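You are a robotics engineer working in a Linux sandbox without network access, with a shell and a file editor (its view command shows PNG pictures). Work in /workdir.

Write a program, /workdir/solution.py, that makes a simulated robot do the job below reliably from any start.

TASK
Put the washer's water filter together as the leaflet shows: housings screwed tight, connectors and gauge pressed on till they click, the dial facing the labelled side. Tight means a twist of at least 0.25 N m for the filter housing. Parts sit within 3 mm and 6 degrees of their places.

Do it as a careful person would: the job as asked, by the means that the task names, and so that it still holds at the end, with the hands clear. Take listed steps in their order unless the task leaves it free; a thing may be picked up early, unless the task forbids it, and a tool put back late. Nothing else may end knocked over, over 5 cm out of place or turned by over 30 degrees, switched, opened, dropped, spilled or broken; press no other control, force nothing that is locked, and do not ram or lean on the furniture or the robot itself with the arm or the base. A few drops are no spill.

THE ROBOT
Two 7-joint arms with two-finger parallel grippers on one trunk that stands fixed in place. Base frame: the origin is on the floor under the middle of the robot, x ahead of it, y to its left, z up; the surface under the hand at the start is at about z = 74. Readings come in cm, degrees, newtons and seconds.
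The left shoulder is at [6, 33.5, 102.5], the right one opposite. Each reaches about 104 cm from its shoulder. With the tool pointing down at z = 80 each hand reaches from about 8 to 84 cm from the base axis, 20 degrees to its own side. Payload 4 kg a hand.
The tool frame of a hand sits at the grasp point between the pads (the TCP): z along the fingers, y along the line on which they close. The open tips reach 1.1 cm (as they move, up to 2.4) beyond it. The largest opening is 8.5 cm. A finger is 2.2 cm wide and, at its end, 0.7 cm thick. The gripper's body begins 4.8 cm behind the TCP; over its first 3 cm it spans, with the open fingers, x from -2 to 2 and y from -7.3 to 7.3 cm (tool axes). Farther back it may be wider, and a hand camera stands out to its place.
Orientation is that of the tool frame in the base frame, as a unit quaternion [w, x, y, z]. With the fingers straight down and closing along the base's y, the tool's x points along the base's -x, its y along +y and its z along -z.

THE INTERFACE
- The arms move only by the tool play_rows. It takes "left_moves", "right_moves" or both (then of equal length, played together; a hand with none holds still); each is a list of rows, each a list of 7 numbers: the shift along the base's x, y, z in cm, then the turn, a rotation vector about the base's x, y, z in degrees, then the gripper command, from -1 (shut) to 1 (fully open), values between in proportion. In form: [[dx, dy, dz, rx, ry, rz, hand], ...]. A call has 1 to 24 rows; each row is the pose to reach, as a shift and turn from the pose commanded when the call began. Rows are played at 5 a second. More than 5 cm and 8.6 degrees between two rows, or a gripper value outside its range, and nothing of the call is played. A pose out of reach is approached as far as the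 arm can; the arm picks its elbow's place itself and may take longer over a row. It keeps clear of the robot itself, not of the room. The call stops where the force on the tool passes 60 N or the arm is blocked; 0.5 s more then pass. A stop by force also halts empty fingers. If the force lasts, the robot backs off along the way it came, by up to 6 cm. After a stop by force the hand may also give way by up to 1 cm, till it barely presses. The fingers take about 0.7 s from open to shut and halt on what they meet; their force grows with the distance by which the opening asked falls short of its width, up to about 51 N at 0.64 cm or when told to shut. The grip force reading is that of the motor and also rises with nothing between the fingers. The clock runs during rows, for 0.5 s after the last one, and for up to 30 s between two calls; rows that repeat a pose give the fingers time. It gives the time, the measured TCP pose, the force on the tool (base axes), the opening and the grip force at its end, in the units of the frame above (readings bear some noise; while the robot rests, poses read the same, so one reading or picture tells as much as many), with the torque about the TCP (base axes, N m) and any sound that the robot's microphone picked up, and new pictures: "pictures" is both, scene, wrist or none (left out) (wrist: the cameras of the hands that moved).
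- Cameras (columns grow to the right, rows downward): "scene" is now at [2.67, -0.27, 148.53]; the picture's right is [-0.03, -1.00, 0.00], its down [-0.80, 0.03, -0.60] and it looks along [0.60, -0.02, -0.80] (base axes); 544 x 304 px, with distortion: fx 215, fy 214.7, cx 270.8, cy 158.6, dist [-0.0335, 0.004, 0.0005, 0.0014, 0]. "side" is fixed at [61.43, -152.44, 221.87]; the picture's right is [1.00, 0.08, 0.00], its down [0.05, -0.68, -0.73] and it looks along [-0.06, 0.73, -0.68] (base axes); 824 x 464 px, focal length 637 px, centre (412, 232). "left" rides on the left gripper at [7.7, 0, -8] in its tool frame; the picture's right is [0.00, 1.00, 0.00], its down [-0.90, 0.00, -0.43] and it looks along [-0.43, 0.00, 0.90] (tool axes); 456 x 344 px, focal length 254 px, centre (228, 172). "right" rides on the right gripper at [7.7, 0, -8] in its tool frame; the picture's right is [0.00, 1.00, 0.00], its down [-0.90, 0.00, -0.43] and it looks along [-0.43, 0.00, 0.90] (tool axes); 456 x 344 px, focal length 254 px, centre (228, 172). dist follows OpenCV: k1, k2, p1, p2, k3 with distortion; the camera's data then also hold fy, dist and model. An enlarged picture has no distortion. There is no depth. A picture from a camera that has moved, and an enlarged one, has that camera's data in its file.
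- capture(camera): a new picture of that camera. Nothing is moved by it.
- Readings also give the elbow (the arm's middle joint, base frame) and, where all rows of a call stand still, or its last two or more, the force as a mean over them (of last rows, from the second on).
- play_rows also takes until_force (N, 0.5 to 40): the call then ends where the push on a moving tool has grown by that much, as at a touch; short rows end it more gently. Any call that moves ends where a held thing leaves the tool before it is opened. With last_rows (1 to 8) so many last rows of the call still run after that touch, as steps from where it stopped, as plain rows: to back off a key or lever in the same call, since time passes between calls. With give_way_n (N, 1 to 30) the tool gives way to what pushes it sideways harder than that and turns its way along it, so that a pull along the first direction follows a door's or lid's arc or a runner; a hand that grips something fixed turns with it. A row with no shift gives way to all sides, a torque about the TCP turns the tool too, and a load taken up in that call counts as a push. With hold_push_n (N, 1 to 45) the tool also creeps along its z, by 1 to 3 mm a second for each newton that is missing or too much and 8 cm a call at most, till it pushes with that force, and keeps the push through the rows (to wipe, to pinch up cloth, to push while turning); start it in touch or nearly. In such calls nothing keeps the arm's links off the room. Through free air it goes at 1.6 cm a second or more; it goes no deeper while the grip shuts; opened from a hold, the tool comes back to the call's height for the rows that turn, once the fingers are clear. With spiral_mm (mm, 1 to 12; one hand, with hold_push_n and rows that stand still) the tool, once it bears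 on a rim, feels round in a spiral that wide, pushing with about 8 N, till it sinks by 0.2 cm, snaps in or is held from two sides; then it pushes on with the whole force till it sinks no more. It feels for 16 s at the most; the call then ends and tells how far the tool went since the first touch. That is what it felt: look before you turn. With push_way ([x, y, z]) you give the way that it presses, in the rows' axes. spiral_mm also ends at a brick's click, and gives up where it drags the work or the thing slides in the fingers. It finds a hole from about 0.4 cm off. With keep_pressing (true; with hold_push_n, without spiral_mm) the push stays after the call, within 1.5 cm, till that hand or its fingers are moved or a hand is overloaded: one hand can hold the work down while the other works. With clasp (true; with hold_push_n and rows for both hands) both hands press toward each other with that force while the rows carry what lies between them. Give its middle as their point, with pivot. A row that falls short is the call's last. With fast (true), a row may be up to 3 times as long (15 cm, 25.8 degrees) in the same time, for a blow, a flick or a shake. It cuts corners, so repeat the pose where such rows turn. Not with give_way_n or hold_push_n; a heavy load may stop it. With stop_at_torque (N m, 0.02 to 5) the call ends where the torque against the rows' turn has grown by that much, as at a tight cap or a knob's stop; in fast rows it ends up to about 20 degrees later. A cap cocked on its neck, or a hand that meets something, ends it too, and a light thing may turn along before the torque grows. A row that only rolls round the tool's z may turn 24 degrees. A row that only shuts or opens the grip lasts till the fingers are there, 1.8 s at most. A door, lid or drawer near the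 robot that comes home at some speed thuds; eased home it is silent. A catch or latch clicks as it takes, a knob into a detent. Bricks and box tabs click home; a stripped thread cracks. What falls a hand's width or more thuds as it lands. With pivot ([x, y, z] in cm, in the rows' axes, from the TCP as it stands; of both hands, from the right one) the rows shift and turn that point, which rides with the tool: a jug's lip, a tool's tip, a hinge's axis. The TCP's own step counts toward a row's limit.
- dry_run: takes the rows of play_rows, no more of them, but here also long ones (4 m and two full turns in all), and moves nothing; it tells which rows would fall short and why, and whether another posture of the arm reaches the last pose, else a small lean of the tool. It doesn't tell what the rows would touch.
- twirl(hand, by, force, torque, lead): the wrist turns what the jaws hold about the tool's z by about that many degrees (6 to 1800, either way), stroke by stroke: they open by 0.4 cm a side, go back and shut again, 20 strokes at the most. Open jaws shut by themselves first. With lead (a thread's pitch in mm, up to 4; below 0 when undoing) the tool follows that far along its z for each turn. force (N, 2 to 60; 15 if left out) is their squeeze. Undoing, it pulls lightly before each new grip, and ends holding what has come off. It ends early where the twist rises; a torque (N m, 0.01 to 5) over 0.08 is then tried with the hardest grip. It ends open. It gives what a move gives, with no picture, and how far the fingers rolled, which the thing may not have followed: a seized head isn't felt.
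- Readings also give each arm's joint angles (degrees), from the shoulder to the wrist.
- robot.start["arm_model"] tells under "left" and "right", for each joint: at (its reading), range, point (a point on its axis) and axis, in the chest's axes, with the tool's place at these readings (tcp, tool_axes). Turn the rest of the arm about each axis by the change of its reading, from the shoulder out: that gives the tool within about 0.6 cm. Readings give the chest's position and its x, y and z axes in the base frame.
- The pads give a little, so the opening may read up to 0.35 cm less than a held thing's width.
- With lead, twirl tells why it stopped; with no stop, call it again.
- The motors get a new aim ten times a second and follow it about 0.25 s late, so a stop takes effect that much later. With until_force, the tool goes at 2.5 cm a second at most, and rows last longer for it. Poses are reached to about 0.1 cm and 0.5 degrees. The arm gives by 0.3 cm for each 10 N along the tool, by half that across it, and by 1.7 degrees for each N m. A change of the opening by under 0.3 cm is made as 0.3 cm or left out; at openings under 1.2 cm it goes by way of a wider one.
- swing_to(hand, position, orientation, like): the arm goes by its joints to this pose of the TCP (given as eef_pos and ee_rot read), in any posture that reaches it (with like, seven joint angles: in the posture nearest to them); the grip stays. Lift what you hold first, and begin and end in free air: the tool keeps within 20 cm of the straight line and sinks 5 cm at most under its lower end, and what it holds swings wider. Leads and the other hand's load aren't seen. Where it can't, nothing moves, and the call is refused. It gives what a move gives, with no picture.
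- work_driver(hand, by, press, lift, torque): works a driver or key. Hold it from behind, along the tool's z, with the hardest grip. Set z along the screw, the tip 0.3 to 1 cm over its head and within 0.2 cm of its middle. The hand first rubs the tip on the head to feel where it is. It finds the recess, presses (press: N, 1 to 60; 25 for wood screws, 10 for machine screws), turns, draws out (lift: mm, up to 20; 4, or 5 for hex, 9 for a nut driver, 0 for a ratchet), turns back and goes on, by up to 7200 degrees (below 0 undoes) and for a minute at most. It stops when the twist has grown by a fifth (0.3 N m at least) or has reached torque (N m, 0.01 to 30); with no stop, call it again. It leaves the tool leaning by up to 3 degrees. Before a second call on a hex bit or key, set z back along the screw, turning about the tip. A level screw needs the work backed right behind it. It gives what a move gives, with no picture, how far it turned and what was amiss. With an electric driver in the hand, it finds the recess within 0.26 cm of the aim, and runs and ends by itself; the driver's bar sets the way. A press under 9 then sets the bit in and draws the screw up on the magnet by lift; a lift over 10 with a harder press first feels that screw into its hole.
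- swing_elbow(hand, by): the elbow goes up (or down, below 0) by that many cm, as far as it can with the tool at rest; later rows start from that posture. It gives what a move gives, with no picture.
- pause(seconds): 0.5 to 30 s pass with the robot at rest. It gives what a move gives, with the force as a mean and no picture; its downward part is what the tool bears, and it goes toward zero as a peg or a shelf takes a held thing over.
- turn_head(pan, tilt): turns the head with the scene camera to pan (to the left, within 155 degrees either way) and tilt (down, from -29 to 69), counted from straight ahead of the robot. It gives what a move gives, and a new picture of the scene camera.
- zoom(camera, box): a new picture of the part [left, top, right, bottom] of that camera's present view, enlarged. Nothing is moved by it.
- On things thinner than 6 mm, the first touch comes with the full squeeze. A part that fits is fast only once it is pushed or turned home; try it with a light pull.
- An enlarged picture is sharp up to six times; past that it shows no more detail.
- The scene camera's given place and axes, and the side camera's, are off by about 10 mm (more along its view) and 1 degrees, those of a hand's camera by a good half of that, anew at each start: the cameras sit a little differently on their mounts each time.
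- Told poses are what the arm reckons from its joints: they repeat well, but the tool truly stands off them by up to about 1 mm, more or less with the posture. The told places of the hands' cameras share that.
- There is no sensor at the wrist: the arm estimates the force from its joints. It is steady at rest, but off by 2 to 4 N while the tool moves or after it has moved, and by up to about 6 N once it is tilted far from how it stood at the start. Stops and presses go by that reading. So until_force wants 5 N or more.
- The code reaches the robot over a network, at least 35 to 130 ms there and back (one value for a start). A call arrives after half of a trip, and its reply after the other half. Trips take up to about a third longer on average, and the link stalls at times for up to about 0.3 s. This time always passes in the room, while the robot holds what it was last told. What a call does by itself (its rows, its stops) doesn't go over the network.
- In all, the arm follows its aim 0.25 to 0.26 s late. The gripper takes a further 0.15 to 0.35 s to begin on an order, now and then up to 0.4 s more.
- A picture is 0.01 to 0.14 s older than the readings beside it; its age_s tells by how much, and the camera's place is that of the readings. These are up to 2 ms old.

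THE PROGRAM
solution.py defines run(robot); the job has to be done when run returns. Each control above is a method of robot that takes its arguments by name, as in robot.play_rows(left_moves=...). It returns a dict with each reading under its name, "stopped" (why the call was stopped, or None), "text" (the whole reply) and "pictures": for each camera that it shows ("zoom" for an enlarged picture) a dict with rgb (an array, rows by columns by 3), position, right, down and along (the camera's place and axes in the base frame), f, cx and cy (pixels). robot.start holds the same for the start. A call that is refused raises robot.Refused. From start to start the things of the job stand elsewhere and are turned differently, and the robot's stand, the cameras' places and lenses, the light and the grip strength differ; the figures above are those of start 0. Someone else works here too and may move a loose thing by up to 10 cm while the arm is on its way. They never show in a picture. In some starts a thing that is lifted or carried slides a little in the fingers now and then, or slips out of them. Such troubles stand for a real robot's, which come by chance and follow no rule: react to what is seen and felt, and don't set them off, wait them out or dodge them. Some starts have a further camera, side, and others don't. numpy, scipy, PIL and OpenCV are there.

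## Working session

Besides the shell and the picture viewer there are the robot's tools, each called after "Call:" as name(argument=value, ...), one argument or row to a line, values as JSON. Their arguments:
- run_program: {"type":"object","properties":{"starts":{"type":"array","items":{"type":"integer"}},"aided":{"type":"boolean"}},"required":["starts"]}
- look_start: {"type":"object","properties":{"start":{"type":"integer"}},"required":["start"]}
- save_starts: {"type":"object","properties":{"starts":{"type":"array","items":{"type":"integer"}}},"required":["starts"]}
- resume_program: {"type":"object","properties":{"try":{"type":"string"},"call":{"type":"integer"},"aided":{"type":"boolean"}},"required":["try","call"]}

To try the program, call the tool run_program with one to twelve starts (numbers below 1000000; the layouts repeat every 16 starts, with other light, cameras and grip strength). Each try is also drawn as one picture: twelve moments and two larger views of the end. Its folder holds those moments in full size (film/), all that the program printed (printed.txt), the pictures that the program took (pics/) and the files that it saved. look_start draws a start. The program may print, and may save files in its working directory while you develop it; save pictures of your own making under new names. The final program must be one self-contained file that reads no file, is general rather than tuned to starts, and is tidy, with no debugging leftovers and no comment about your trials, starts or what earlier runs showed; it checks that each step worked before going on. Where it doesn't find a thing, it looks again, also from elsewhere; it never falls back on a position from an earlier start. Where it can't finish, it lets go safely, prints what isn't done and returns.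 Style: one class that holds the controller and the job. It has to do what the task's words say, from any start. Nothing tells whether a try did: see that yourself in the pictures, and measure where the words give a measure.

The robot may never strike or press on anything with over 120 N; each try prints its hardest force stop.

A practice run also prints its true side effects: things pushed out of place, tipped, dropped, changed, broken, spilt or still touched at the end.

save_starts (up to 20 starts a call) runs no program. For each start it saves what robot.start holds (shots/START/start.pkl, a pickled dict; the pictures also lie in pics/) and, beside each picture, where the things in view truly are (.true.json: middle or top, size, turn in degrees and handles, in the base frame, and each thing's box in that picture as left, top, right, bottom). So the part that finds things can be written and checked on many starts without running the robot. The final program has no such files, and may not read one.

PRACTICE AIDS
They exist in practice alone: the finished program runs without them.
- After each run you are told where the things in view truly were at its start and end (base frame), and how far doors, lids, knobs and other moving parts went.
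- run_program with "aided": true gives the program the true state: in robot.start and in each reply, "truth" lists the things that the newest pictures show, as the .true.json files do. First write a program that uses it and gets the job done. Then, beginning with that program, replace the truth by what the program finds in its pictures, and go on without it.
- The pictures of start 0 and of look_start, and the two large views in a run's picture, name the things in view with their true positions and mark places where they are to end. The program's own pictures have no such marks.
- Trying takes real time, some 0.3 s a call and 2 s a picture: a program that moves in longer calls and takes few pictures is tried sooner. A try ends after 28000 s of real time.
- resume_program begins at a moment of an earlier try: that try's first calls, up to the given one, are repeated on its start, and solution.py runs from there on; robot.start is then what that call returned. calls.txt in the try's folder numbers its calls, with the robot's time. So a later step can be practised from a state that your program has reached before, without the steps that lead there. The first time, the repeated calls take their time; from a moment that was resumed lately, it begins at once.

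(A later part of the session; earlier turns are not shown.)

Call:
run_program(
  starts=[96,97,98,100,102,104,105,106,107,108,109,111],
)

```text
start 96: the program ran to its end; ended at 1075 s after 451 calls; force stops 0; side effects: none; picture: runs/030_start96/film.png
truly, at the start (base frame, cm): sealing ring middle [67.5, 10.7, 75.4], turned -90.0 degrees; sediment cartridge middle [72.0, -33.7, 78.0], turned 159.0 degrees; sealing ring middle [67.5, 2.0, 75.4], turned -90.0 degrees; carbon cartridge middle [78.8, -28.6, 78.0], turned -29.0 degrees; sealing ring middle [67.5, -6.7, 75.4], turned -90.0 degrees; resin cartridge middle [62.5, -31.5, 78.0], turned -56.0 degrees; mesh strainer middle [49.5, -31.3, 75.6], turned 34.0 degrees; filter housing middle [40.3, 6.8, 76.8], turned 65.0 degrees; filter housing middle [58.2, 25.1, 76.8], turned -79.0 degrees; filter housing middle [73.2, 33.4, 76.8], turned 87.0 degrees; inlet connector middle [77.0, -41.1, 75.4], turned 151.0 degrees; outlet connector middle [34.4, -26.0, 75.4], turned -124.0 degrees; pressure gauge middle [41.5, -5.5, 75.0], turned 3.0 degrees; leaflet middle [86.5, -1.4, 87.3], turned -79.0 degrees
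truly, at the end (base frame, cm): sealing ring middle [56.0, 5.2, 76.9], turned -79.0 degrees; sediment cartridge middle [56.0, 5.2, 82.3], turned -168.0 degrees; sealing ring middle [56.0, -3.0, 76.9], turned -59.0 degrees; carbon cartridge middle [56.0, -3.0, 82.3], turned 31.0 degrees; sealing ring middle [56.1, -11.2, 76.9], turned -112.0 degrees; resin cartridge middle [56.0, -11.2, 82.3], turned -38.0 degrees; mesh strainer middle [56.0, 11.6, 79.1], turned 139.0 degrees; filter housing middle [56.0, -11.2, 82.0], turned -32.0 degrees; filter housing middle [56.0, 5.2, 82.0], turned 71.0 degrees; filter housing middle [56.0, -3.0, 82.0], turned -156.0 degrees; inlet connector middle [56.1, 11.6, 80.5], turned -54.0 degrees; outlet connector middle [56.0, -17.6, 80.5], turned -161.0 degrees; pressure gauge middle [56.0, -22.2, 80.1], turned -90.0 degrees
The filter is put together.

start 97: the program ran to its end; ended at 1140 s after 512 calls; force stops 0; side effects: none; picture: runs/030_start97/film.png
truly, at the start (base frame, cm): sealing ring middle [67.5, 20.7, 75.4], turned -90.0 degrees; sediment cartridge middle [42.6, -33.0, 78.0], turned 127.0 degrees; sealing ring middle [67.5, 12.0, 75.4], turned -90.0 degrees; carbon cartridge middle [53.5, -21.5, 78.0], turned 104.0 degrees; sealing ring middle [67.5, 3.3, 75.4], turned -90.0 degrees; resin cartridge middle [66.2, -22.1, 78.0], turned -103.0 degrees; mesh strainer middle [61.5, -38.1, 75.6], turned -144.0 degrees; filter housing middle [40.5, 23.7, 76.8], turned 35.0 degrees; filter housing middle [47.5, 40.8, 76.8], turned 19.0 degrees; filter housing middle [69.5, 47.7, 76.8], turned -111.0 degrees; inlet connector middle [82.2, -13.3, 75.4], turned 175.0 degrees; outlet connector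 middle [53.2, -30.6, 75.4], turned -85.0 degrees; pressure gauge middle [35.8, -16.1, 75.0], turned -163.0 degrees
truly, at the end (base frame, cm): sealing ring middle [55.9, 15.2, 76.9], turned -110.0 degrees; sediment cartridge middle [56.0, 15.2, 82.3], turned 97.0 degrees; sealing ring middle [56.0, 7.0, 76.9], turned -76.0 degrees; carbon cartridge middle [56.0, 7.1, 82.3], turned 98.0 degrees; sealing ring middle [56.1, -1.2, 76.9], turned -86.0 degrees; resin cartridge middle [56.0, -1.2, 82.3], turned -91.0 degrees; mesh strainer middle [56.0, 21.6, 79.1], turned 72.0 degrees; filter housing middle [56.0, -1.2, 82.0], turned 34.0 degrees; filter housing middle [56.0, 7.0, 82.0], turned 79.0 degrees; filter housing middle [56.0, 15.2, 82.0], turned -135.0 degrees; inlet connector middle [56.0, 21.6, 80.5], turned 85.0 degrees; outlet connector middle [56.0, -7.6, 80.5], turned 126.0 degrees; pressure gauge middle [56.0, -12.2, 80.1], turned -90.0 degrees
Looking again, as the strainer slipped out of the fingers.
Looking again, as the outlet connector slipped out of the fingers.
The filter is put together.

start 98: the program ran to its end; ended at 1142 s after 521 calls; force stops 0; side effects: none; picture: runs/030_start98/film.png
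truly, at the start (base frame, cm): sealing ring middle [72.5, 5.7, 75.4], turned -90.0 degrees; sediment cartridge middle [75.7, -46.9, 78.0], turned -50.0 degrees; sealing ring middle [72.5, -3.0, 75.4], turned -90.0 degrees; carbon cartridge middle [62.4, -44.3, 78.0], turned 157.0 degrees; sealing ring middle [72.5, -11.7, 75.4], turned -90.0 degrees; resin cartridge middle [48.6, -19.3, 78.0], turned -104.0 degrees; mesh strainer middle [68.2, -16.2, 74.7], turned 91.0 degrees; filter housing middle [56.1, 19.5, 76.8], turned 128.0 degrees; filter housing middle [42.4, -1.8, 76.8], turned -65.0 degrees; filter housing middle [78.9, 24.6, 76.8], turned 150.0 degrees; inlet connector middle [59.9, -35.5, 75.4], turned 86.0 degrees; outlet connector middle [79.5, -17.6, 75.4], turned 86.0 degrees; pressure gauge middle [85.6, -38.9, 75.0], turned -75.0 degrees
truly, at the end (base frame, cm): sealing ring middle [61.0, 0.2, 76.9], turned -125.0 degrees; sediment cartridge middle [61.0, 0.3, 82.3], turned -2.0 degrees; carbon cartridge middle [61.0, -7.9, 82.3], turned -178.0 degrees; resin cartridge middle [61.0, -16.2, 82.3], turned -123.0 degrees; mesh strainer middle [61.0, 6.7, 79.1], turned 101.0 degrees; filter housing middle [61.0, -8.0, 82.0], turned 46.0 degrees; filter housing middle [61.0, -16.2, 82.0], turned -166.0 degrees; filter housing middle [61.0, 0.2, 82.0], turned 82.0 degrees; inlet connector middle [61.0, 6.6, 80.5], turned 174.0 degrees; outlet connector middle [61.0, -22.6, 80.5], turned -98.0 degrees; pressure gauge middle [61.0, -27.2, 80.1], turned -90.0 degrees
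Looking again, as the inlet connector slipped out of the fingers.
The filter is put together.

start 100: the program ran to its end; ended at 1342 s after 612 calls; force stops 0; side effects: none; picture: runs/030_start100/film.png
truly, at the start (base frame, cm): sealing ring middle [72.5, 15.7, 75.4], turned -90.0 degrees; sediment cartridge middle [53.9, -29.3, 78.0], turned -35.0 degrees; sealing ring middle [72.5, 7.0, 75.4], turned -90.0 degrees; carbon cartridge middle [58.6, -39.2, 78.0], turned -122.0 degrees; sealing ring middle [72.5, -1.7, 75.4], turned -90.0 degrees; resin cartridge middle [45.1, -6.9, 78.0], turned 66.0 degrees; mesh strainer middle [76.2, -9.9, 74.7], turned 91.0 degrees; filter housing middle [43.5, 9.1, 76.8], turned 46.0 degrees; filter housing middle [38.8, 26.9, 76.8], turned -123.0 degrees; filter housing middle [59.2, 33.1, 76.8], turned 75.0 degrees; inlet connector middle [67.4, -19.5, 75.4], turned 93.0 degrees; outlet connector middle [90.6, -32.1, 75.4], turned -118.0 degrees; pressure gauge middle [75.5, -16.4, 75.5], turned 77.0 degrees
truly, at the end (base frame, cm): sealing ring middle [61.0, 10.3, 76.9], turned -109.0 degrees; sediment cartridge middle [61.0, 10.2, 82.3], turned -122.0 degrees; sealing ring middle [61.0, 2.1, 76.9], turned -126.0 degrees; carbon cartridge middle [61.0, 2.0, 82.3], turned -114.0 degrees; sealing ring middle [61.0, -6.3, 76.9], turned -48.0 degrees; resin cartridge middle [61.0, -6.2, 82.3], turned 50.0 degrees; mesh strainer middle [61.0, 16.6, 79.1], turned 177.0 degrees; filter housing middle [61.0, -6.2, 82.0], turned -155.0 degrees; filter housing middle [61.0, 10.2, 82.0], turned 89.0 degrees; filter housing middle [61.0, 2.0, 82.0], turned 150.0 degrees; inlet connector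 middle [61.0, 16.6, 80.5], turned 130.0 degrees; outlet connector middle [61.0, -12.5, 80.5], turned -147.0 degrees; pressure gauge middle [61.0, -17.2, 80.1], turned -90.0 degrees
Looking again, as the resin cartridge slipped out of the fingers.
Looking again, as the housing of the carbon stage slipped out of the fingers.
Looking again, as the strainer slipped out of the fingers.
The filter is put together.

start 102: the program ran to its end; ended at 1182 s after 537 calls; force stops 0; side effects: none; picture: runs/030_start102/film.png
truly, at the start (base frame, cm): sealing ring middle [67.5, 15.7, 75.4], turned -90.0 degrees; sediment cartridge middle [71.2, -41.6, 78.0], turned 176.0 degrees; sealing ring middle [67.5, 7.0, 75.4], turned -90.0 degrees; carbon cartridge middle [56.9, -41.2, 78.0], turned -164.0 degrees; sealing ring middle [67.5, -1.7, 75.4], turned -90.0 degrees; resin cartridge middle [47.1, -27.2, 78.0], turned 42.0 degrees; mesh strainer middle [64.6, -36.5, 75.6], turned 42.0 degrees; filter housing middle [43.9, 9.9, 76.8], turned -50.0 degrees; filter housing middle [59.0, 30.2, 76.8], turned 103.0 degrees; filter housing middle [77.3, 30.0, 76.8], turned 50.0 degrees; inlet connector middle [77.1, -34.4, 75.4], turned 38.0 degrees; outlet connector middle [36.5, -4.8, 75.4], turned 40.0 degrees; pressure gauge middle [58.1, -27.5, 75.0], turned 37.0 degrees; leaflet middle [91.6, 0.8, 87.3], turned -90.0 degrees
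truly, at the end (base frame, cm): sealing ring middle [55.9, 10.2, 76.9], turned -86.0 degrees; sediment cartridge middle [56.0, 10.2, 82.3], turned -150.0 degrees; carbon cartridge middle [56.0, 2.0, 82.3], turned -122.0 degrees; resin cartridge middle [56.0, -6.1, 82.3], turned 52.0 degrees; filter housing middle [56.0, -6.2, 82.0], turned -99.0 degrees; filter housing middle [56.0, 2.0, 82.0], turned -160.0 degrees; filter housing middle [56.0, 10.2, 82.1], turned 110.0 degrees; inlet connector middle [56.0, 16.6, 80.5], turned -142.0 degrees; outlet connector middle [56.0, -12.6, 80.5], turned 57.0 degrees; pressure gauge middle [56.0, -17.2, 80.1], turned -90.0 degrees
Looking again, as the inlet connector slipped out of the fingers.
Looking again, as the inlet connector slipped out of the fingers.
Looking again, as the gauge slipped out of the fingers.
The filter is put together.

start 104: the program ran to its end; ended at 1284 s after 562 calls; force stops 0; side effects: none; picture: runs/030_start104/film.png
truly, at the start (base frame, cm): sealing ring middle [72.5, 15.7, 75.4], turned -90.0 degrees; sediment cartridge middle [75.2, -29.9, 78.0], turned 107.0 degrees; sealing ring middle [72.5, 7.0, 75.4], turned -90.0 degrees; carbon cartridge middle [80.9, 9.0, 78.0], turned -108.0 degrees; sealing ring middle [72.5, -1.7, 75.4], turned -90.0 degrees; resin cartridge middle [49.4, -1.9, 78.0], turned -46.0 degrees; mesh strainer middle [45.1, -18.6, 75.6], turned -22.0 degrees; filter housing middle [68.6, 37.8, 76.8], turned -118.0 degrees; filter housing middle [51.8, 38.7, 76.8], turned 91.0 degrees; filter housing middle [60.2, 26.8, 76.8], turned -173.0 degrees; inlet connector middle [81.7, -31.2, 75.4], turned -91.0 degrees; outlet connector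 middle [63.7, -34.1, 75.4], turned -119.0 degrees; pressure gauge middle [64.7, -22.9, 75.0], turned -23.0 degrees
truly, at the end (base frame, cm): sealing ring middle [61.0, 10.2, 76.9], turned -118.0 degrees; sediment cartridge middle [61.0, 10.2, 82.3], turned 127.0 degrees; sealing ring middle [61.0, 2.1, 76.9], turned -150.0 degrees; carbon cartridge middle [61.0, 2.0, 82.3], turned -168.0 degrees; sealing ring middle [61.0, -6.3, 76.9], turned -47.0 degrees; resin cartridge middle [61.0, -6.2, 82.3], turned -80.0 degrees; mesh strainer middle [61.0, 16.6, 79.1], turned 37.0 degrees; filter housing middle [61.0, 10.2, 82.0], turned 56.0 degrees; filter housing middle [61.0, -6.2, 82.0], turned -13.0 degrees; filter housing middle [61.0, 2.0, 82.0], turned -137.0 degrees; inlet connector middle [60.9, 16.7, 80.5], turned 117.0 degrees; outlet connector middle [61.0, -12.6, 80.5], turned 172.0 degrees; pressure gauge middle [61.0, -17.2, 80.1], turned -90.0 degrees
Looking again, as the housing of the carbon stage slipped out of the fingers.
Looking again, as the right hand missed the inlet connector.
Looking again, as the gauge slipped out of the fingers.
The filter is put together.

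start 105: the program ran to its end; ended at 1257 s after 571 calls; force stops 0; side effects: none; picture: runs/030_start105/film.png
truly, at the start (base frame, cm): sealing ring middle [72.5, 5.7, 75.4], turned -90.0 degrees; sediment cartridge middle [79.6, -23.3, 78.0], turned -106.0 degrees; sealing ring middle [72.5, -3.0, 75.4], turned -90.0 degrees; carbon cartridge middle [45.5, -38.6, 78.0], turned 44.0 degrees; sealing ring middle [72.5, -11.7, 75.4], turned -90.0 degrees; resin cartridge middle [68.5, -41.9, 78.0], turned 9.0 degrees; mesh strainer middle [86.6, -49.9, 75.6], turned -128.0 degrees; filter housing middle [49.3, -5.4, 76.8], turned 109.0 degrees; filter housing middle [68.8, 20.6, 76.8], turned 50.0 degrees; filter housing middle [49.7, 23.8, 76.8], turned -114.0 degrees; inlet connector middle [80.9, -40.1, 75.4], turned 145.0 degrees; outlet connector middle [56.5, -49.2, 75.4], turned -23.0 degrees; pressure gauge middle [45.0, -16.8, 75.0], turned 132.0 degrees
truly, at the end (base frame, cm): sediment cartridge middle [61.0, 0.2, 82.3], turned -46.0 degrees; sealing ring middle [61.0, -8.0, 76.9], turned -44.0 degrees; carbon cartridge middle [61.0, -8.0, 82.3], turned 33.0 degrees; sealing ring middle [61.0, -16.1, 76.9], turned -112.0 degrees; resin cartridge middle [61.1, -16.2, 82.3], turned 24.0 degrees; mesh strainer middle [61.0, 6.7, 79.1], turned -161.0 degrees; filter housing middle [61.0, -16.2, 82.0], turned -42.0 degrees; filter housing middle [61.0, -8.0, 82.0], turned 60.0 degrees; filter housing middle [61.0, 0.2, 82.0], turned 69.0 degrees; inlet connector middle [61.1, 6.6, 80.5], turned -5.0 degrees; outlet connector middle [61.1, -22.5, 80.5], turned -96.0 degrees; pressure gauge middle [61.0, -27.2, 80.1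], turned -90.0 degrees
Looking again, as the strainer slipped out of the fingers.
The filter is put together.

start 106: the program ran to its end; ended at 1138 s after 467 calls; force stops 0; side effects: none; picture: runs/030_start106/film.png
truly, at the start (base frame, cm): sealing ring middle [72.5, 15.7, 75.4], turned -90.0 degrees; sediment cartridge middle [79.2, -12.5, 78.0], turned 155.0 degrees; sealing ring middle [72.5, 7.0, 75.4], turned -90.0 degrees; carbon cartridge middle [69.5, -29.4, 78.0], turned -72.0 degrees; sealing ring middle [72.5, -1.7, 75.4], turned -90.0 degrees; resin cartridge middle [59.3, -25.9, 78.0], turned 159.0 degrees; mesh strainer middle [45.5, -21.0, 75.6], turned -125.0 degrees; filter housing middle [46.6, 15.5, 76.8], turned -40.0 degrees; filter housing middle [63.2, 29.3, 76.8], turned 108.0 degrees; filter housing middle [75.1, 32.2, 76.8], turned 47.0 degrees; inlet connector middle [78.6, -29.2, 75.4], turned 18.0 degrees; outlet connector middle [86.5, -34.5, 75.4], turned -1.0 degrees; pressure gauge middle [82.7, -20.8, 75.0], turned 157.0 degrees
truly, at the end (base frame, cm): sealing ring middle [61.0, 10.2, 76.9], turned -74.0 degrees; sediment cartridge middle [61.0, 10.2, 82.3], turned -174.0 degrees; sealing ring middle [61.0, 2.1, 76.9], turned -119.0 degrees; carbon cartridge middle [61.0, 2.0, 82.3], turned -52.0 degrees; sealing ring middle [61.0, -6.3, 76.9], turned -46.0 degrees; resin cartridge middle [61.0, -6.2, 82.3], turned 164.0 degrees; mesh strainer middle [61.0, 16.6, 79.1], turned -65.0 degrees; filter housing middle [61.0, -6.2, 82.0], turned -73.0 degrees; filter housing middle [61.0, 2.0, 82.0], turned 59.0 degrees; filter housing middle [61.0, 10.2, 82.0], turned 89.0 degrees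; inlet connector middle [61.0, 16.6, 80.5], turned -120.0 degrees; outlet connector middle [61.1, -12.6, 80.5], turned 98.0 degrees; pressure gauge middle [61.0, -17.2, 80.1], turned -90.0 degrees
The filter is put together.

start 107: the program ran to its end; ended at 1077 s after 448 calls; force stops 1, the hardest at 60 N; side effects: none; picture: runs/030_start107/film.png
truly, at the start (base frame, cm): sealing ring middle [67.5, 15.7, 75.4], turned -90.0 degrees; sediment cartridge middle [58.0, -38.6, 78.0], turned 175.0 degrees; sealing ring middle [67.4, 6.7, 75.4], turned -91.0 degrees; carbon cartridge middle [78.2, -29.3, 78.0], turned -14.0 degrees; sealing ring middle [67.5, -1.7, 75.4], turned -90.0 degrees; resin cartridge middle [44.4, -8.6, 78.0], turned -180.0 degrees; mesh strainer middle [68.6, -28.2, 75.6], turned 1.0 degrees; filter housing middle [57.6, 23.3, 76.8], turned -6.0 degrees; filter housing middle [47.3, 33.3, 76.8], turned 49.0 degrees; filter housing middle [44.6, 6.0, 76.8], turned 60.0 degrees; inlet connector middle [41.7, -22.2, 75.4], turned 153.0 degrees; outlet connector middle [39.7, -32.4, 75.4], turned -116.0 degrees; pressure gauge middle [56.8, -23.0, 75.0], turned 80.0 degrees
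truly, at the end (base frame, cm): sealing ring middle [56.0, 10.2, 76.9], turned -131.0 degrees; sediment cartridge middle [56.0, 10.2, 82.3], turned -166.0 degrees; sealing ring middle [56.0, 2.0, 76.9], turned -78.0 degrees; carbon cartridge middle [56.0, 2.0, 82.3], turned 60.0 degrees; sealing ring middle [56.0, -6.2, 76.9], turned -80.0 degrees; resin cartridge middle [56.0, -6.2, 82.3], turned -180.0 degrees; mesh strainer middle [56.0, 16.6, 79.1], turned 179.0 degrees; filter housing middle [56.0, 2.0, 82.0], turned 105.0 degrees; filter housing middle [56.0, 10.2, 82.0], turned 82.0 degrees; filter housing middle [56.0, -6.2, 82.0], turned -65.0 degrees; inlet connector middle [56.0, 16.6, 80.5], turned 124.0 degrees; outlet connector middle [56.0, -12.6, 80.5], turned -106.0 degrees; pressure gauge middle [56.0, -17.2, 80.1], turned -91.0 degrees
The filter is put together.

start 108: the program ran to its end; ended at 1059 s after 447 calls; force stops 0; side effects: none; picture: runs/030_start108/film.png
truly, at the start (base frame, cm): sealing ring middle [67.5, 10.7, 75.4], turned -90.0 degrees; sediment cartridge middle [48.2, -31.5, 78.0], turned 79.0 degrees; sealing ring middle [67.5, 2.0, 75.4], turned -90.0 degrees; carbon cartridge middle [56.9, -41.9, 78.0], turned 167.0 degrees; sealing ring middle [67.5, -6.7, 75.4], turned -90.0 degrees; resin cartridge middle [58.8, -34.5, 78.0], turned -37.0 degrees; mesh strainer middle [61.5, -27.3, 75.6], turned 23.0 degrees; filter housing middle [68.8, 42.3, 76.8], turned -172.0 degrees; filter housing middle [75.1, 17.8, 76.8], turned 79.0 degrees; filter housing middle [75.7, 29.6, 76.8], turned -2.0 degrees; inlet connector middle [75.3, -10.2, 75.4], turned 151.0 degrees; outlet connector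 middle [42.9, -23.5, 75.4], turned -145.0 degrees; pressure gauge middle [67.2, -41.7, 75.0], turned -67.0 degrees
truly, at the end (base frame, cm): sealing ring middle [55.9, 5.2, 76.9], turned -73.0 degrees; sediment cartridge middle [56.0, 5.3, 82.3], turned 69.0 degrees; sealing ring middle [56.0, -3.1, 76.9], turned -60.0 degrees; carbon cartridge middle [56.0, -2.9, 82.3], turned -151.0 degrees; sealing ring middle [56.0, -11.1, 76.9], turned -46.0 degrees; resin cartridge middle [56.0, -11.2, 82.3], turned -15.0 degrees; mesh strainer middle [56.0, 11.7, 79.1], turned 68.0 degrees; filter housing middle [56.0, 5.2, 82.0], turned 87.0 degrees; filter housing middle [56.0, -11.2, 82.0], turned 77.0 degrees; filter housing middle [56.0, -3.0, 82.0], turned 95.0 degrees; inlet connector middle [56.0, 11.6, 80.5], turned -118.0 degrees; outlet connector middle [56.0, -17.6, 80.5], turned 80.0 degrees; pressure gauge middle [56.0, -22.2, 80.1], turned -90.0 degrees
The filter is put together.

start 109: the program ran to its end; ended at 1082 s after 465 calls; force stops 0; side effects: none; picture: runs/030_start109/film.png
truly, at the start (base frame, cm): sealing ring middle [72.5, 15.7, 75.4], turned -90.0 degrees; sediment cartridge middle [42.5, -13.3, 78.0], turned -32.0 degrees; sealing ring middle [72.5, 7.0, 75.4], turned -90.0 degrees; carbon cartridge middle [59.5, -33.1, 78.0], turned 28.0 degrees; sealing ring middle [72.5, -1.7, 75.4], turned -90.0 degrees; resin cartridge middle [81.0, -5.9, 78.0], turned -82.0 degrees; mesh strainer middle [45.8, -31.2, 75.6], turned -79.0 degrees; filter housing middle [46.5, 0.5, 76.8], turned -13.0 degrees; filter housing middle [55.8, 36.9, 76.8], turned -11.0 degrees; filter housing middle [73.6, 35.5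, 76.8], turned -160.0 degrees; inlet connector middle [76.7, -36.8, 75.4], turned -103.0 degrees; outlet connector middle [49.8, -13.4, 75.4], turned -81.0 degrees; pressure gauge middle [65.1, -23.5, 75.1], turned 158.0 degrees
truly, at the end (base frame, cm): sealing ring middle [61.0, 10.1, 76.9], turned -127.0 degrees; sediment cartridge middle [61.0, 10.2, 82.3], turned -93.0 degrees; sealing ring middle [61.0, 2.0, 76.9], turned -122.0 degrees; carbon cartridge middle [61.0, 2.0, 82.3], turned 36.0 degrees; sealing ring middle [61.0, -6.2, 76.9], turned -46.0 degrees; resin cartridge middle [61.0, -6.2, 82.3], turned -82.0 degrees; mesh strainer middle [61.0, 16.6, 79.1], turned 70.0 degrees; filter housing middle [61.0, -6.2, 82.0], turned -96.0 degrees; filter housing middle [61.0, 10.2, 82.0], turned 43.0 degrees; filter housing middle [61.0, 2.0, 82.0], turned 41.0 degrees; inlet connector middle [61.1, 16.6, 80.5], turned -4.0 degrees; outlet connector middle [61.0, -12.6, 80.5], turned 126.0 degrees; pressure gauge middle [61.0, -17.2, 80.1], turned -90.0 degrees
Looking again, as the sealing ring of the resin stage slipped out of the fingers.
Looking again, as the housing of the sediment stage slipped out of the fingers.
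The filter is put together.

start 111: the program ran to its end; ended at 1101 s after 497 calls; force stops 0; side effects: none; picture: runs/030_start111/film.png
truly, at the start (base frame, cm): sealing ring middle [72.5, 5.7, 75.4], turned -90.0 degrees; sediment cartridge middle [47.3, -21.2, 78.0], turned 47.0 degrees; sealing ring middle [72.5, -3.0, 75.4], turned -90.0 degrees; carbon cartridge middle [80.2, -40.8, 78.0], turned 121.0 degrees; sealing ring middle [72.4, -11.9, 75.4], turned -90.0 degrees; resin cartridge middle [80.1, -32.5, 78.0], turned -124.0 degrees; mesh strainer middle [54.1, -11.2, 74.7], turned -90.0 degrees; filter housing middle [67.2, 21.3, 76.8], turned -112.0 degrees; filter housing middle [41.6, 13.8, 76.8], turned 107.0 degrees; filter housing middle [53.8, 19.0, 76.8], turned 162.0 degrees; inlet connector middle [56.4, -52.5, 75.4], turned -96.0 degrees; outlet connector middle [40.0, -22.9, 75.4], turned 88.0 degrees; pressure gauge middle [46.1, -4.8, 75.0], turned -136.0 degrees
truly, at the end (base frame, cm): sealing ring middle [61.0, 0.3, 76.9], turned -125.0 degrees; sediment cartridge middle [61.0, 0.2, 82.3], turned 21.0 degrees; carbon cartridge middle [61.0, -8.0, 82.3], turned 165.0 degrees; sealing ring middle [61.1, -16.1, 76.9], turned -110.0 degrees; resin cartridge middle [61.0, -16.2, 82.3], turned -81.0 degrees; mesh strainer middle [61.0, 6.6, 79.1], turned -48.0 degrees; filter housing middle [61.0, 0.2, 82.0], turned 84.0 degrees; filter housing middle [61.0, -16.2, 82.0], turned -12.0 degrees; filter housing middle [61.0, -8.0, 82.0], turned -69.0 degrees; inlet connector middle [61.0, 6.6, 80.5], turned -12.0 degrees; outlet connector middle [61.0, -22.6, 80.5], turned -122.0 degrees; pressure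 gauge middle [61.0, -27.2, 80.1], turned -91.0 degrees
The filter is put together.
```

```bash
cd /workdir && cp -r src bak/030 && ls bak && cat build.sh && wc -l src/* && cat src/a_geo.py src/b_things.py
```

```text
021
022a
024
024a
025
028
030
#!/bin/sh
# build.sh [dev [experiment.py]]
cd /workdir; cat src/[a-w]_*.py > solution.py
if [ "$1" = dev ]; then cat src/x_dev.py $2 >> solution.py; fi
python -m pyflakes solution.py 2>/dev/null; python -c "import ast;ast.parse(open('solution.py').read())"; wc -l solution.py
  263 src/a_geo.py
  160 src/b_things.py
  357 src/c_sight.py
  192 src/d_motion.py
  231 src/e_look.py
  120 src/f_plan.py
  314 src/g_job.py
   89 src/x_dev.py
 1726 total
"""Puts the washer's water filter together as its leaflet shows.

Lengths are in cm and angles in degrees. A pose is a 4 x 4 matrix; most helpers also take
stacks of them. Everything on the table is modelled by convex pieces, which serve both to
find it in pictures and to keep the hands clear of it.
"""
import re
from types import SimpleNamespace

import cv2
import numpy as np
from scipy.ndimage import gaussian_filter1d
from scipy.optimize import least_squares
from scipy.spatial.transform import Rotation

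UP = np.array([0.0, 0.0, 1.0])


# ------------------------------------------------------------------------------------ poses

def shift(x=0.0, y=0.0, z=0.0):
    x, y, z = np.broadcast_arrays(x, y, z)
    pose = np.tile(np.eye(4), x.shape + (1, 1))
    pose[..., :3, 3] = np.stack([x, y, z], -1)
    return pose


def turn(axis, degrees):
    i, j = {'x': (1, 2), 'y': (2, 0), 'z': (0, 1)}[axis]
    angle = np.radians(degrees)
    pose = np.tile(np.eye(4), np.shape(angle) + (1, 1))
    pose[..., i, i] = pose[..., j, j] = np.cos(angle)
    pose[..., j, i], pose[..., i, j] = np.sin(angle), -np.sin(angle)
    return pose


def twist(six):
    """The pose of a shift followed by a rotation vector."""
    pose = shift(*six[:3])
    pose[:3, :3] = Rotation.from_rotvec(six[3:], degrees=True).as_matrix()
    return pose


def step_between(start, end):
    """The shift and the rotation vector, in base axes, that lead from one pose to another."""
    rotation = Rotation.from_matrix(end[:3, :3] @ start[:3, :3].T)
    return np.r_[end[:3, 3] - start[:3, 3], rotation.as_rotvec(degrees=True)]


def line(start, end, count):
    """Evenly spaced poses after start, up to end."""
    step = step_between(start, end)
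    base = shift(*-start[:3, 3]) @ start
    return [shift(*start[:3, 3]) @ twist(step * k / count) @ base for k in range(1, count + 1)]


def row_share(start, end, pace=1.0):
    """How many of the longest rows it takes from one pose to another."""
    step = step_between(start, end)
    return max(length(step[:3]) / 4.8 / pace, length(step[3:]) / 8.3)


def apply(pose, points):
    return points @ np.swapaxes(pose[..., :3, :3], -1, -2) + pose[..., None, :3, 3]


def place(pose, point):
    return pose[..., :3, :3] @ point + pose[..., :3, 3]


def length(vectors):
    return np.linalg.norm(vectors, axis=-1)


def unit(vectors):
    return vectors / np.maximum(length(vectors), 1e-9)[..., None]


def tilt(pose):
    """Angle between a pose's z axis and the vertical."""
    return np.degrees(np.arccos(np.clip(pose[..., 2, 2], -1, 1)))


def heading(pose):
    """The turn about the vertical of an upright or downward pose."""
    return np.degrees(np.arctan2(-pose[..., 0, 1], pose[..., 1, 1]))


def pointing_down(yaw, lean=0.0):
    """A tool orientation; with lean, the fingers swing away from the hand camera's side."""
    return turn('z', yaw) @ turn('y', 180.0 - lean)


# ------------------------------------------------------------------------------------- arms

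SIDES = {'left': 1, 'right': -1}
SHOULDER = np.array([6.0, 33.0, 102.48])
UPPER_ARM, FOREARM, WRIST_TO_TCP = 42.07, 31.43, 30.95
LINK_OFFSETS = (1.18, -1.3)
JOINT_LOW = np.array([-165, 0, -165, 8, -150, 10, -168])
JOINT_HIGH = np.array([165, 120, 165, 143, 150, 115, 168])
SWIVEL = 22.0           # how far the elbow is held out from its highest place
SWIVEL_PLAY = 14.0      # and by how much it may wander
FULL_OPENING = 8.5
LENS = shift(7.7, 0, -8) @ turn('y', -25.6) @ turn('z', 90)
SIGHT_LINE = np.array([(2.5, 0, -2.2, .5), (4.6, 0, -4.6, .5)])


def shoulder(hand):
    return SHOULDER * (1, SIDES[hand], 1)


def wrist_offset(hand, poses):
    return poses[..., :3, 3] - WRIST_TO_TCP * poses[..., :3, 2] - shoulder(hand)


def elbow_axes(hand, reach):
    """The directions up and outward, square to the line from shoulder to wrist."""
    along = unit(reach)
    up = unit(UP - along[..., 2:] * along)
    return up, np.cross(up, along) * SIDES[hand]


def zyz(matrix):
    return np.degrees(np.stack([np.arctan2(matrix[..., 1, 2], matrix[..., 0, 2]),
                                np.arccos(np.clip(matrix[..., 2, 2], -1, 1)),
                                np.arctan2(matrix[..., 2, 1], -matrix[..., 2, 0])], -1))


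def plain_joints(hand, poses, swivel):
    """Elbow-up inverse kinematics of an arm without sideways offsets; beyond reach joint 4 is 0."""
    reach = wrist_offset(hand, poses)
    span = length(reach)[..., None]
    up, out = elbow_axes(hand, reach)
    near = np.clip((UPPER_ARM ** 2 - FOREARM ** 2 + span ** 2) / (2 * span * UPPER_ARM), -.9999, .9999)
    aside = np.cos(np.radians(swivel)) * up + np.sin(np.radians(swivel)) * out
    z = near * reach / span + np.sqrt(1 - near ** 2) * aside
    x = unit(reach - z * np.sum(reach * z, -1, keepdims=True))
    upper = np.stack([x, np.cross(z, x), z], -1)
    bend = (span[..., 0] ** 2 - UPPER_ARM ** 2 - FOREARM ** 2) / (2 * UPPER_ARM * FOREARM)
    elbow = np.degrees(np.arccos(np.clip(bend, -1, 1)))
    lower = upper @ turn('y', elbow)[..., :3, :3]
    wrist = np.swapaxes(lower, -1, -2) @ (poses @ turn('z', 180))[..., :3, :3]
    side = SIDES[hand]
    return np.concatenate([zyz(upper) * (-side, 1, side), elbow[..., None], zyz(wrist) * (side, 1, side)], -1)


def pose_for(hand, joints, offsets=LINK_OFFSETS):
    """Forward kinematics."""
    side = SIDES[hand]
    q = np.moveaxis(joints * (-side, 1, side, 1, side, 1, side), -1, 0)
    return (shift(*shoulder(hand)) @ turn('z', q[0]) @ turn('y', q[1]) @ shift(y=side * offsets[0])
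            @ turn('z', q[2]) @ shift(z=UPPER_ARM) @ turn('y', q[3]) @ shift(0, side * offsets[1], FOREARM)
            @ turn('z', q[4]) @ turn('y', q[5]) @ turn('z', q[6] + 180) @ shift(z=WRIST_TO_TCP))


def joints_for(hand, poses, swivel=SWIVEL):
    """Inverse kinematics, corrected once for the links' sideways offsets."""
    joints = plain_joints(hand, poses, swivel)
    corrected = poses.copy()
    corrected[..., :3, 3] -= (pose_for(hand, joints) - pose_for(hand, joints, (0, 0)))[..., :3, 3]
    return plain_joints(hand, corrected, swivel)


def slack(hand, poses):
    """Degrees by which the worst joint stays in its working range, wherever the elbow wanders."""
    joints = np.stack([joints_for(hand, poses, SWIVEL + play) for play in (-SWIVEL_PLAY, SWIVEL_PLAY)])
    off_trunk = 3 * (wrist_offset(hand, poses)[..., 0] - 12)
    return np.minimum(np.minimum(joints - JOINT_LOW, JOINT_HIGH - joints).min(axis=(0, -1)), off_trunk)


def within_reach(hand, poses, margin=1.0):
    """The poses, drawn level toward the shoulder where the arm would be stretched."""
    reach = wrist_offset(hand, poses)
    allowed = np.sqrt(np.maximum((UPPER_ARM + FOREARM - margin) ** 2 - reach[..., 2] ** 2, 0))
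    back = unit(reach[..., :2]) * np.maximum(length(reach[..., :2]) - allowed, 0)[..., None]
    return shift(-back[..., 0], -back[..., 1]) @ poses


def standoff(hand, grasps):
    """From where a hand looks at what it is about to take."""
    return within_reach(hand, grasps @ shift(z=-8), 1.5)


def tip_reach(opening):
    """How far the fingertips stand beyond the TCP."""
    return np.sqrt(5.75 ** 2 - (opening / 2 - 0.55) ** 2) - 3.3


def hand_spheres(opening):
    """Spheres (x, y, z, radius) in the tool frame that cover fingers, body, cameras and wrist."""
    half, tip = opening / 2, tip_reach(opening)
    finger = [(x, half + y, tip - back, 0) for x in (-1.1, -.37, .37, 1.1)
              for back, thick in ((0, .7), (.7, .8), (1.4, 1.15), (2.4, 1.3), (3.5, 1.3)) for y in (0, thick)]
    links = [(x, y, z, 1.1) for x in (-.7, .7)
             for y, z in ((half + 1.1, tip - 4.3), (half + 2.1, tip - 5.6), (half * .6 + 3.7, tip * .5 - 6.3))]
    one_side = np.array(finger + links + [(0, 3, -6.9, 2.1), (0, 5, -9, 2), (6, 3.3, -14, 2.3)])
    middle = [(0, 0, -6.9, 2.1), (0, 0, -10.5, 4.2), (0, 0, -14, 4.4), (0, 0, -19, 4.6), (0, 0, -25, 5.5),
              (0, 0, -31, 6), (8, 0, -8.8, 1.9), (6, 0, -10.5, 1.6), (6, 0, -14, 2.3), (-4.3, 0, -10.5, 2.2)]
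    return np.vstack([one_side, one_side * (1, -1, 1, 1), middle])


# ----------------------------------------------------------------------------------- shapes

def turned(profile, colour, at=np.eye(4), core=(0.0, 0.0)):
    """A convex piece: (height, radius) pairs swept round a rectangle of half sides core."""
    profile, core = np.array(profile, float), np.array(core, float)
    angles = (np.arange(48) + .5) * np.pi / 24
    round_ = np.stack([np.cos(angles), np.sin(angles)], -1)
    corners = np.vstack([np.c_[np.sign(round_) * core + radius * round_, np.full(48, z)] for z, radius in profile])
    corners = apply(at, corners)
    middle = corners.mean(0)
    return SimpleNamespace(profile=profile, core=core, colour=colour, inverse=np.linalg.inv(at), corners=corners,
                           middle=middle, size=length(corners - middle).max())


def post(radius, bottom, top, colour, x=0.0, y=0.0, bevel=0.0):
    return turned([(bottom, radius), (top - bevel - 1e-3, radius), (top, radius - bevel)], colour, shift(x, y))


def block(xs, ys, bottom, top, colour, at=np.eye(4)):
    core = (np.ptp(xs) / 2 - .1, np.ptp(ys) / 2 - .1)
    return turned([(bottom, .1), (top, .1)], colour, at @ shift(np.mean(xs), np.mean(ys)), core)


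def grounded(piece):
    """The piece, drawn as it is but solid down into the table."""
    piece.profile[0, 0] = -5
    return piece


def distance_to(piece, points):
    """Signed distance of points, given in the frame of the piece's thing."""
    local = points @ piece.inverse[:3, :3].T + piece.inverse[:3, 3]
    heights, radii = piece.profile.T
    beside = np.abs(local[..., :2]) - piece.core
    across = (length(np.maximum(beside, 0)) + np.minimum(beside.max(-1), 0)
              - np.interp(local[..., 2], heights, radii))
    along = np.maximum(heights[0] - local[..., 2], local[..., 2] - heights[-1])
    return np.hypot(np.maximum(across, 0), np.maximum(along, 0)) + np.minimum(np.maximum(across, along), 0)


def clearance(poses, spheres, things):
    """For each pose, the least gap (up to 3 cm) between the things and spheres or points that ride on it."""
    points = apply(poses, spheres[:, :3])
    radii = np.broadcast_to(spheres[:, 3:].sum(1), points.shape[:-1])
    gaps = np.full(radii.shape, 3.0)
    for thing in things:
        local = (points - thing.pose[:3, 3]) @ thing.pose[:3, :3]
        near = length(np.maximum(np.abs(local - thing.middle) - thing.half_sides, 0)) - radii < 3
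        if near.any():
            nearest = np.min([distance_to(piece, local[near]) for piece in thing.pieces], 0)
            gaps[near] = np.minimum(gaps[near], nearest - radii[near])
    return gaps.min(-1)


def lowest(poses, spheres):
    return (apply(poses, spheres[:, :3])[..., 2] - spheres[:, 3:].sum(1)).min(-1)


def raised_to(level, poses, spheres):
    """The poses, lifted where any of the spheres lies under the level."""
    return shift(z=np.maximum(level - lowest(poses, spheres), 0)) @ poses


# ----------------------------------------------------------------------------------- things
# The manifold's frame has its origin on the table under the middle boss, x away from the
# labelled side and y toward IN. A part's frame has its origin at its foot and z up its axis.

TABLE = 74.0
WORK_AREA = np.array([[20.0, -66.0], [112.0, 66.0]])
BOSSES = {'sediment': (8.2, 'cream'), 'carbon': (0.0, 'black'), 'resin': (-8.2, 'orange')}
PORTS = {'inlet': (14.6, 'blue'), 'outlet': (-14.6, 'green')}
GAUGE_PORT = -19.2
BOSS_TOP, SPIGOT_TOP, PORT_TOP, GAUGE_PORT_TOP, RACK_TOP = 4.3, 5.8, 5.3, 4.35, 1.2

MANIFOLD = [block((-5.2, 5.2), (-22.5, 18.5), 0, .3, None), block((-3.6, 3.6), (-20.9, 16.9), .3, 2.65, 'dark'),
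            block((-3.6, 3.6), (-20.9, 16.9), 2.65, 2.7, 'dark'),
            *(post(2.2, 2.7, BOSS_TOP, 'dark', y=y, bevel=.2) for y, _ in BOSSES.values()),
            *(post(.65, BOSS_TOP, SPIGOT_TOP, colour, y=y, bevel=.2) for y, colour in BOSSES.values()),
            *(post(1.4, 2.7, 3.5, colour, y=y) for y, colour in PORTS.values()),
            *(post(1.03, 3.5, PORT_TOP, 'brass', y=y, bevel=.1) for y, _ in PORTS.values()),
            post(.88, 2.7, GAUGE_PORT_TOP, 'brass', y=GAUGE_PORT, bevel=.1)]
LABELS = [block((-3.6, -3.4), (-16.5, 16.5), 1.0, 2.1, None)]
RACK = [block((9.12, 13.86), (-8.45, 18.45), 0, .45, 'wood'),
        block((10.1, 10.68), (-6.6, 16.5), .45, RACK_TOP, 'wood'), block((12.3, 12.88), (-6.6, 16.5), .45, RACK_TOP, 'wood')]
STAND = [block((9.5, 13.5), (-24.1, -11.8), 0, .8, 'wood'),
         post(1.18, .8, 2.05, 'wood', 11.5, -14.8), post(1.0, .8, 2.3, 'wood', 11.5, -20.8)]
FIXTURES = [grounded(piece) for piece in MANIFOLD + RACK + STAND]
LEAFLET = [block((0, .4), (-21, 21), 0, 30.5, 'white', turn('y', 30))]
SPINS = turn('z', np.arange(0, 360, 15))
FACINGS = turn('z', np.array([0, 180]))
ROUND = turn('z', np.arange(0, 360, 10))


def leanings(angles, count):
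    """No turn, and tilts by each of the angles in so many directions."""
    about = turn('z', np.arange(count) * 360 / count)[:, None]
    return np.concatenate([[np.eye(4)], *(about @ turn('y', np.array(angles)) @ np.linalg.inv(about))])


def either_way_up(height):
    return np.concatenate([SPINS, shift(z=height) @ turn('x', 180) @ SPINS])


def fingers(opening):
    """The two fingers, in the tool frame."""
    half, tip = opening / 2, tip_reach(opening)
    return [block((-1.2, 1.2), (side * half, side * (half + thick)), tip - 8, tip - back, None)
            for side in (-1, 1) for back, thick in ((0, .8), (1.2, 1.4), (3.5, 3.5))]


def make_hold(height, lean, depth, width, final=False, at=np.eye(4), cost=0.0):
    """A grasp across a part's axis with the fingertips depth beyond it; a final one can seat the part."""
    pose = at @ shift(z=height) @ pointing_down(0, lean) @ shift(z=depth - tip_reach(width))
    end_on = abs(unit((pose @ LENS - pose)[:3, 3])[2]) > .9       # the camera then sees little of the part
    return SimpleNamespace(pose=pose, width=width, final=final, cost=cost + 6 * end_on)


def top_holds(height, depth, width, final_lean):
    return [make_hold(height, lean, depth * np.cos(np.radians(2 * lean)), width, abs(lean) <= final_lean)
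            for lean in (0, -15, 15, -30, 30)]


def side_holds(heights, radius, width, final_lean=0, at=np.eye(4)):
    """Grasps of a lying part, as deep as the table allows and less so."""
    holds = []
    for lean in range(45, 136, 15):
        angle = np.radians(lean)
        depth = min(1.2, (radius - .13 - 1.1 * abs(np.cos(angle))) / np.sin(angle))
        holds += [make_hold(height, sign * lean, depth - less, width, lean <= final_lean, at, 6 * less)
                  for height in heights for sign in (1, -1) for less in (0, min(radius / 3, .5))]
    return holds


def end_holds(height, depths):
    """Grasps of a lying part from end to end."""
    return [make_hold(0, 0, depth, height, at=shift(z=height / 2) @ turn('x', 90) @ facing)
            for depth in depths for facing in FACINGS]


def make_thing(name, pieces, key, rests, **more):
    """Something to look for by its key piece's colour; each way to rest is a stack of poses."""
    points = np.vstack([piece.corners for piece in pieces])
    return SimpleNamespace(name=name, pieces=pieces, key=key, rests=rests, pose=None, points=points, misses=[],
                           middle=(points.min(0) + points.max(0)) / 2, half_sides=np.ptp(points, axis=0) / 2, **more)


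def make_part(kind, name, pieces, key, holds, y, levels, radius=None, standing=(0,), spins=SPINS,
              rolls=np.eye(4)[None], more_rests=()):
    """A part with its seat at y; its foot has the given levels as it enters, first rests and is home.

    It looks the same after any of its spins, and its rolls are the turns that a grip does not prevent.
    """
    height = max(piece.corners[:, 2].max() for piece in pieces)
    centred = shift(z=-height / 2)
    standing = [shift(z=height / 2) @ turn('y', [angle]) @ centred for angle in standing]
    lying = [shift(z=radius) @ ROUND @ turn('y', -90) @ centred] if radius else []
    return make_thing(name, pieces, pieces[key], [*standing, *lying, *more_rests], kind=kind, holds=holds, spins=spins,
                      rolls=rolls, height=height, entry=levels[0], rest=levels[1], seat=shift(0, y, levels[2]),
                      stands=bool(standing), lying=np.reshape(lying, (-1, 4, 4))[::3], seated=False, vain_searches=0)


def ring(name, y):
    pieces = [turned([(0, 2.5), (.07, 2.68), (.25, 2.75), (.43, 2.68), (.5, 2.5)], 'red'), post(2.25, .24, .26, None)]
    holds = [make_hold(0, 0, .16, .77, True, shift(0, 2.36, .25) @ facing) for facing in FACINGS]
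    return make_part('ring', f'sealing ring of the {name} stage', pieces, 0, holds, y, (SPIGOT_TOP, BOSS_TOP, 2.65))


def cartridge(name, y, colour):
    pieces = [post(1.89, 0, .5, 'grey'), post(1.87, .5, 7.5, colour), post(1.89, 7.5, 8, 'grey', bevel=.1)]
    holds = top_holds(6.9, 1.0, 3.78, 30) + side_holds([6.2], 1.89, 3.78, 45) + end_holds(8.0, (0, .6))
    return make_part('cartridge', f'{name} cartridge', pieces, 1, holds, y, (SPIGOT_TOP, BOSS_TOP, BOSS_TOP), 1.89,
                     spins=either_way_up(8))


def housing(name, y):
    pieces = [post(2.83, 0, 1.88, 'white'), turned([(1.9, 2.28), (2.7, 2.58), (9.35, 2.58), (9.65, 2.28)], 'teal'),
              post(2.8, 1.88, 1.9, 'white')]
    holds = top_holds(8.4, .8, 5.17, 0) + side_holds([5.8], 2.65, 5.17)
    return make_part('housing', f'housing of the {name} stage', pieces, 1, holds, y, (BOSS_TOP + 8, 3.95, 3.2), 2.76, (0, 180))


def strainer(y):
    pieces = [turned([(0, .6), (.1, .7), (.35, .7)], 'yellow'), post(.63, .35, 2.85, None),
              post(.7, 2.85, 3.2, 'yellow', bevel=.1)]
    holds = top_holds(2.65, .35, 1.35, 15) + side_holds([1.6], .7, 1.35) + end_holds(3.2, (0, .4))
    return make_part('strainer', 'strainer', pieces, 2, holds, y, (PORT_TOP, 3.5, 3.5), .7, spins=either_way_up(3.2))


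def connector(name, y, colour):
    pieces = [turned([(0, 1.38), (3.5, 1.38), (3.8, 1.09)], colour), post(.65, 3.8, 6, colour, bevel=.1)]
    holds = top_holds(5.1, .9, 1.28, 0) + side_holds([2.2], 1.38, 2.76) + end_holds(6.0, (.6, .9))
    return make_part('connector', f'{name} connector', pieces, 0, holds, y, (PORT_TOP + 1.4, PORT_TOP - .3, 3.5), 1.38)


def gauge():
    """Its dial faces along -x."""
    case = [[(-1.0, 2.1), (.77, 2.1), (.92, 1.95)], [(-1.0, 2.0), (-.99, 2.0)], [(.91, 1.97), (.92, 1.97)]]
    pieces = [turned([(0, .4), (.1, .49), (1.6, .49)], 'brass'), post(.76, 1.6, 2.6, 'brass'),
              *(turned(profile, None, shift(z=4.6) @ turn('y', 90)) for profile in case)]
    centre = shift(z=4.6)
    holds = top_holds(4.6, .8, 4.19, 30)
    for angle in (0, -40, 40):
        holds += side_holds([0], .98, 4.19, 0 if angle else 60, centre @ turn('x', angle))
    holds += [make_hold(0, lean, .5, 1.98, abs(lean) <= 60, centre @ turn('z', 90)) for lean in range(-75, 76, 15)]
    rolls = centre @ turn('x', np.arange(-15, 16, 5)) @ np.linalg.inv(centre)
    on_rim = shift(z=2.1) @ ROUND @ turn('x', 69) @ np.linalg.inv(centre)
    return make_part('gauge', 'gauge', pieces, 1, holds, GAUGE_PORT, (GAUGE_PORT_TOP, 2.85, 2.75), .98, (),
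                     FACINGS, rolls, [on_rim])


def misses_at(thing, pose):
    """How often a close look or a grip has come to nothing at that place."""
    return sum(length(place(pose - missed, thing.middle)) < 2 for missed in thing.misses)


def parts_in_order():
    """The parts, in the order of the leaflet's steps."""
    return [*(ring(name, y) for name, (y, _) in BOSSES.items()),
            *(cartridge(name, y, colour) for name, (y, colour) in BOSSES.items()),
            *(housing(name, y) for name, (y, _) in BOSSES.items()), strainer(PORTS['inlet'][0]),
            *(connector(name, y, colour) for name, (y, colour) in PORTS.items()), gauge()]
```

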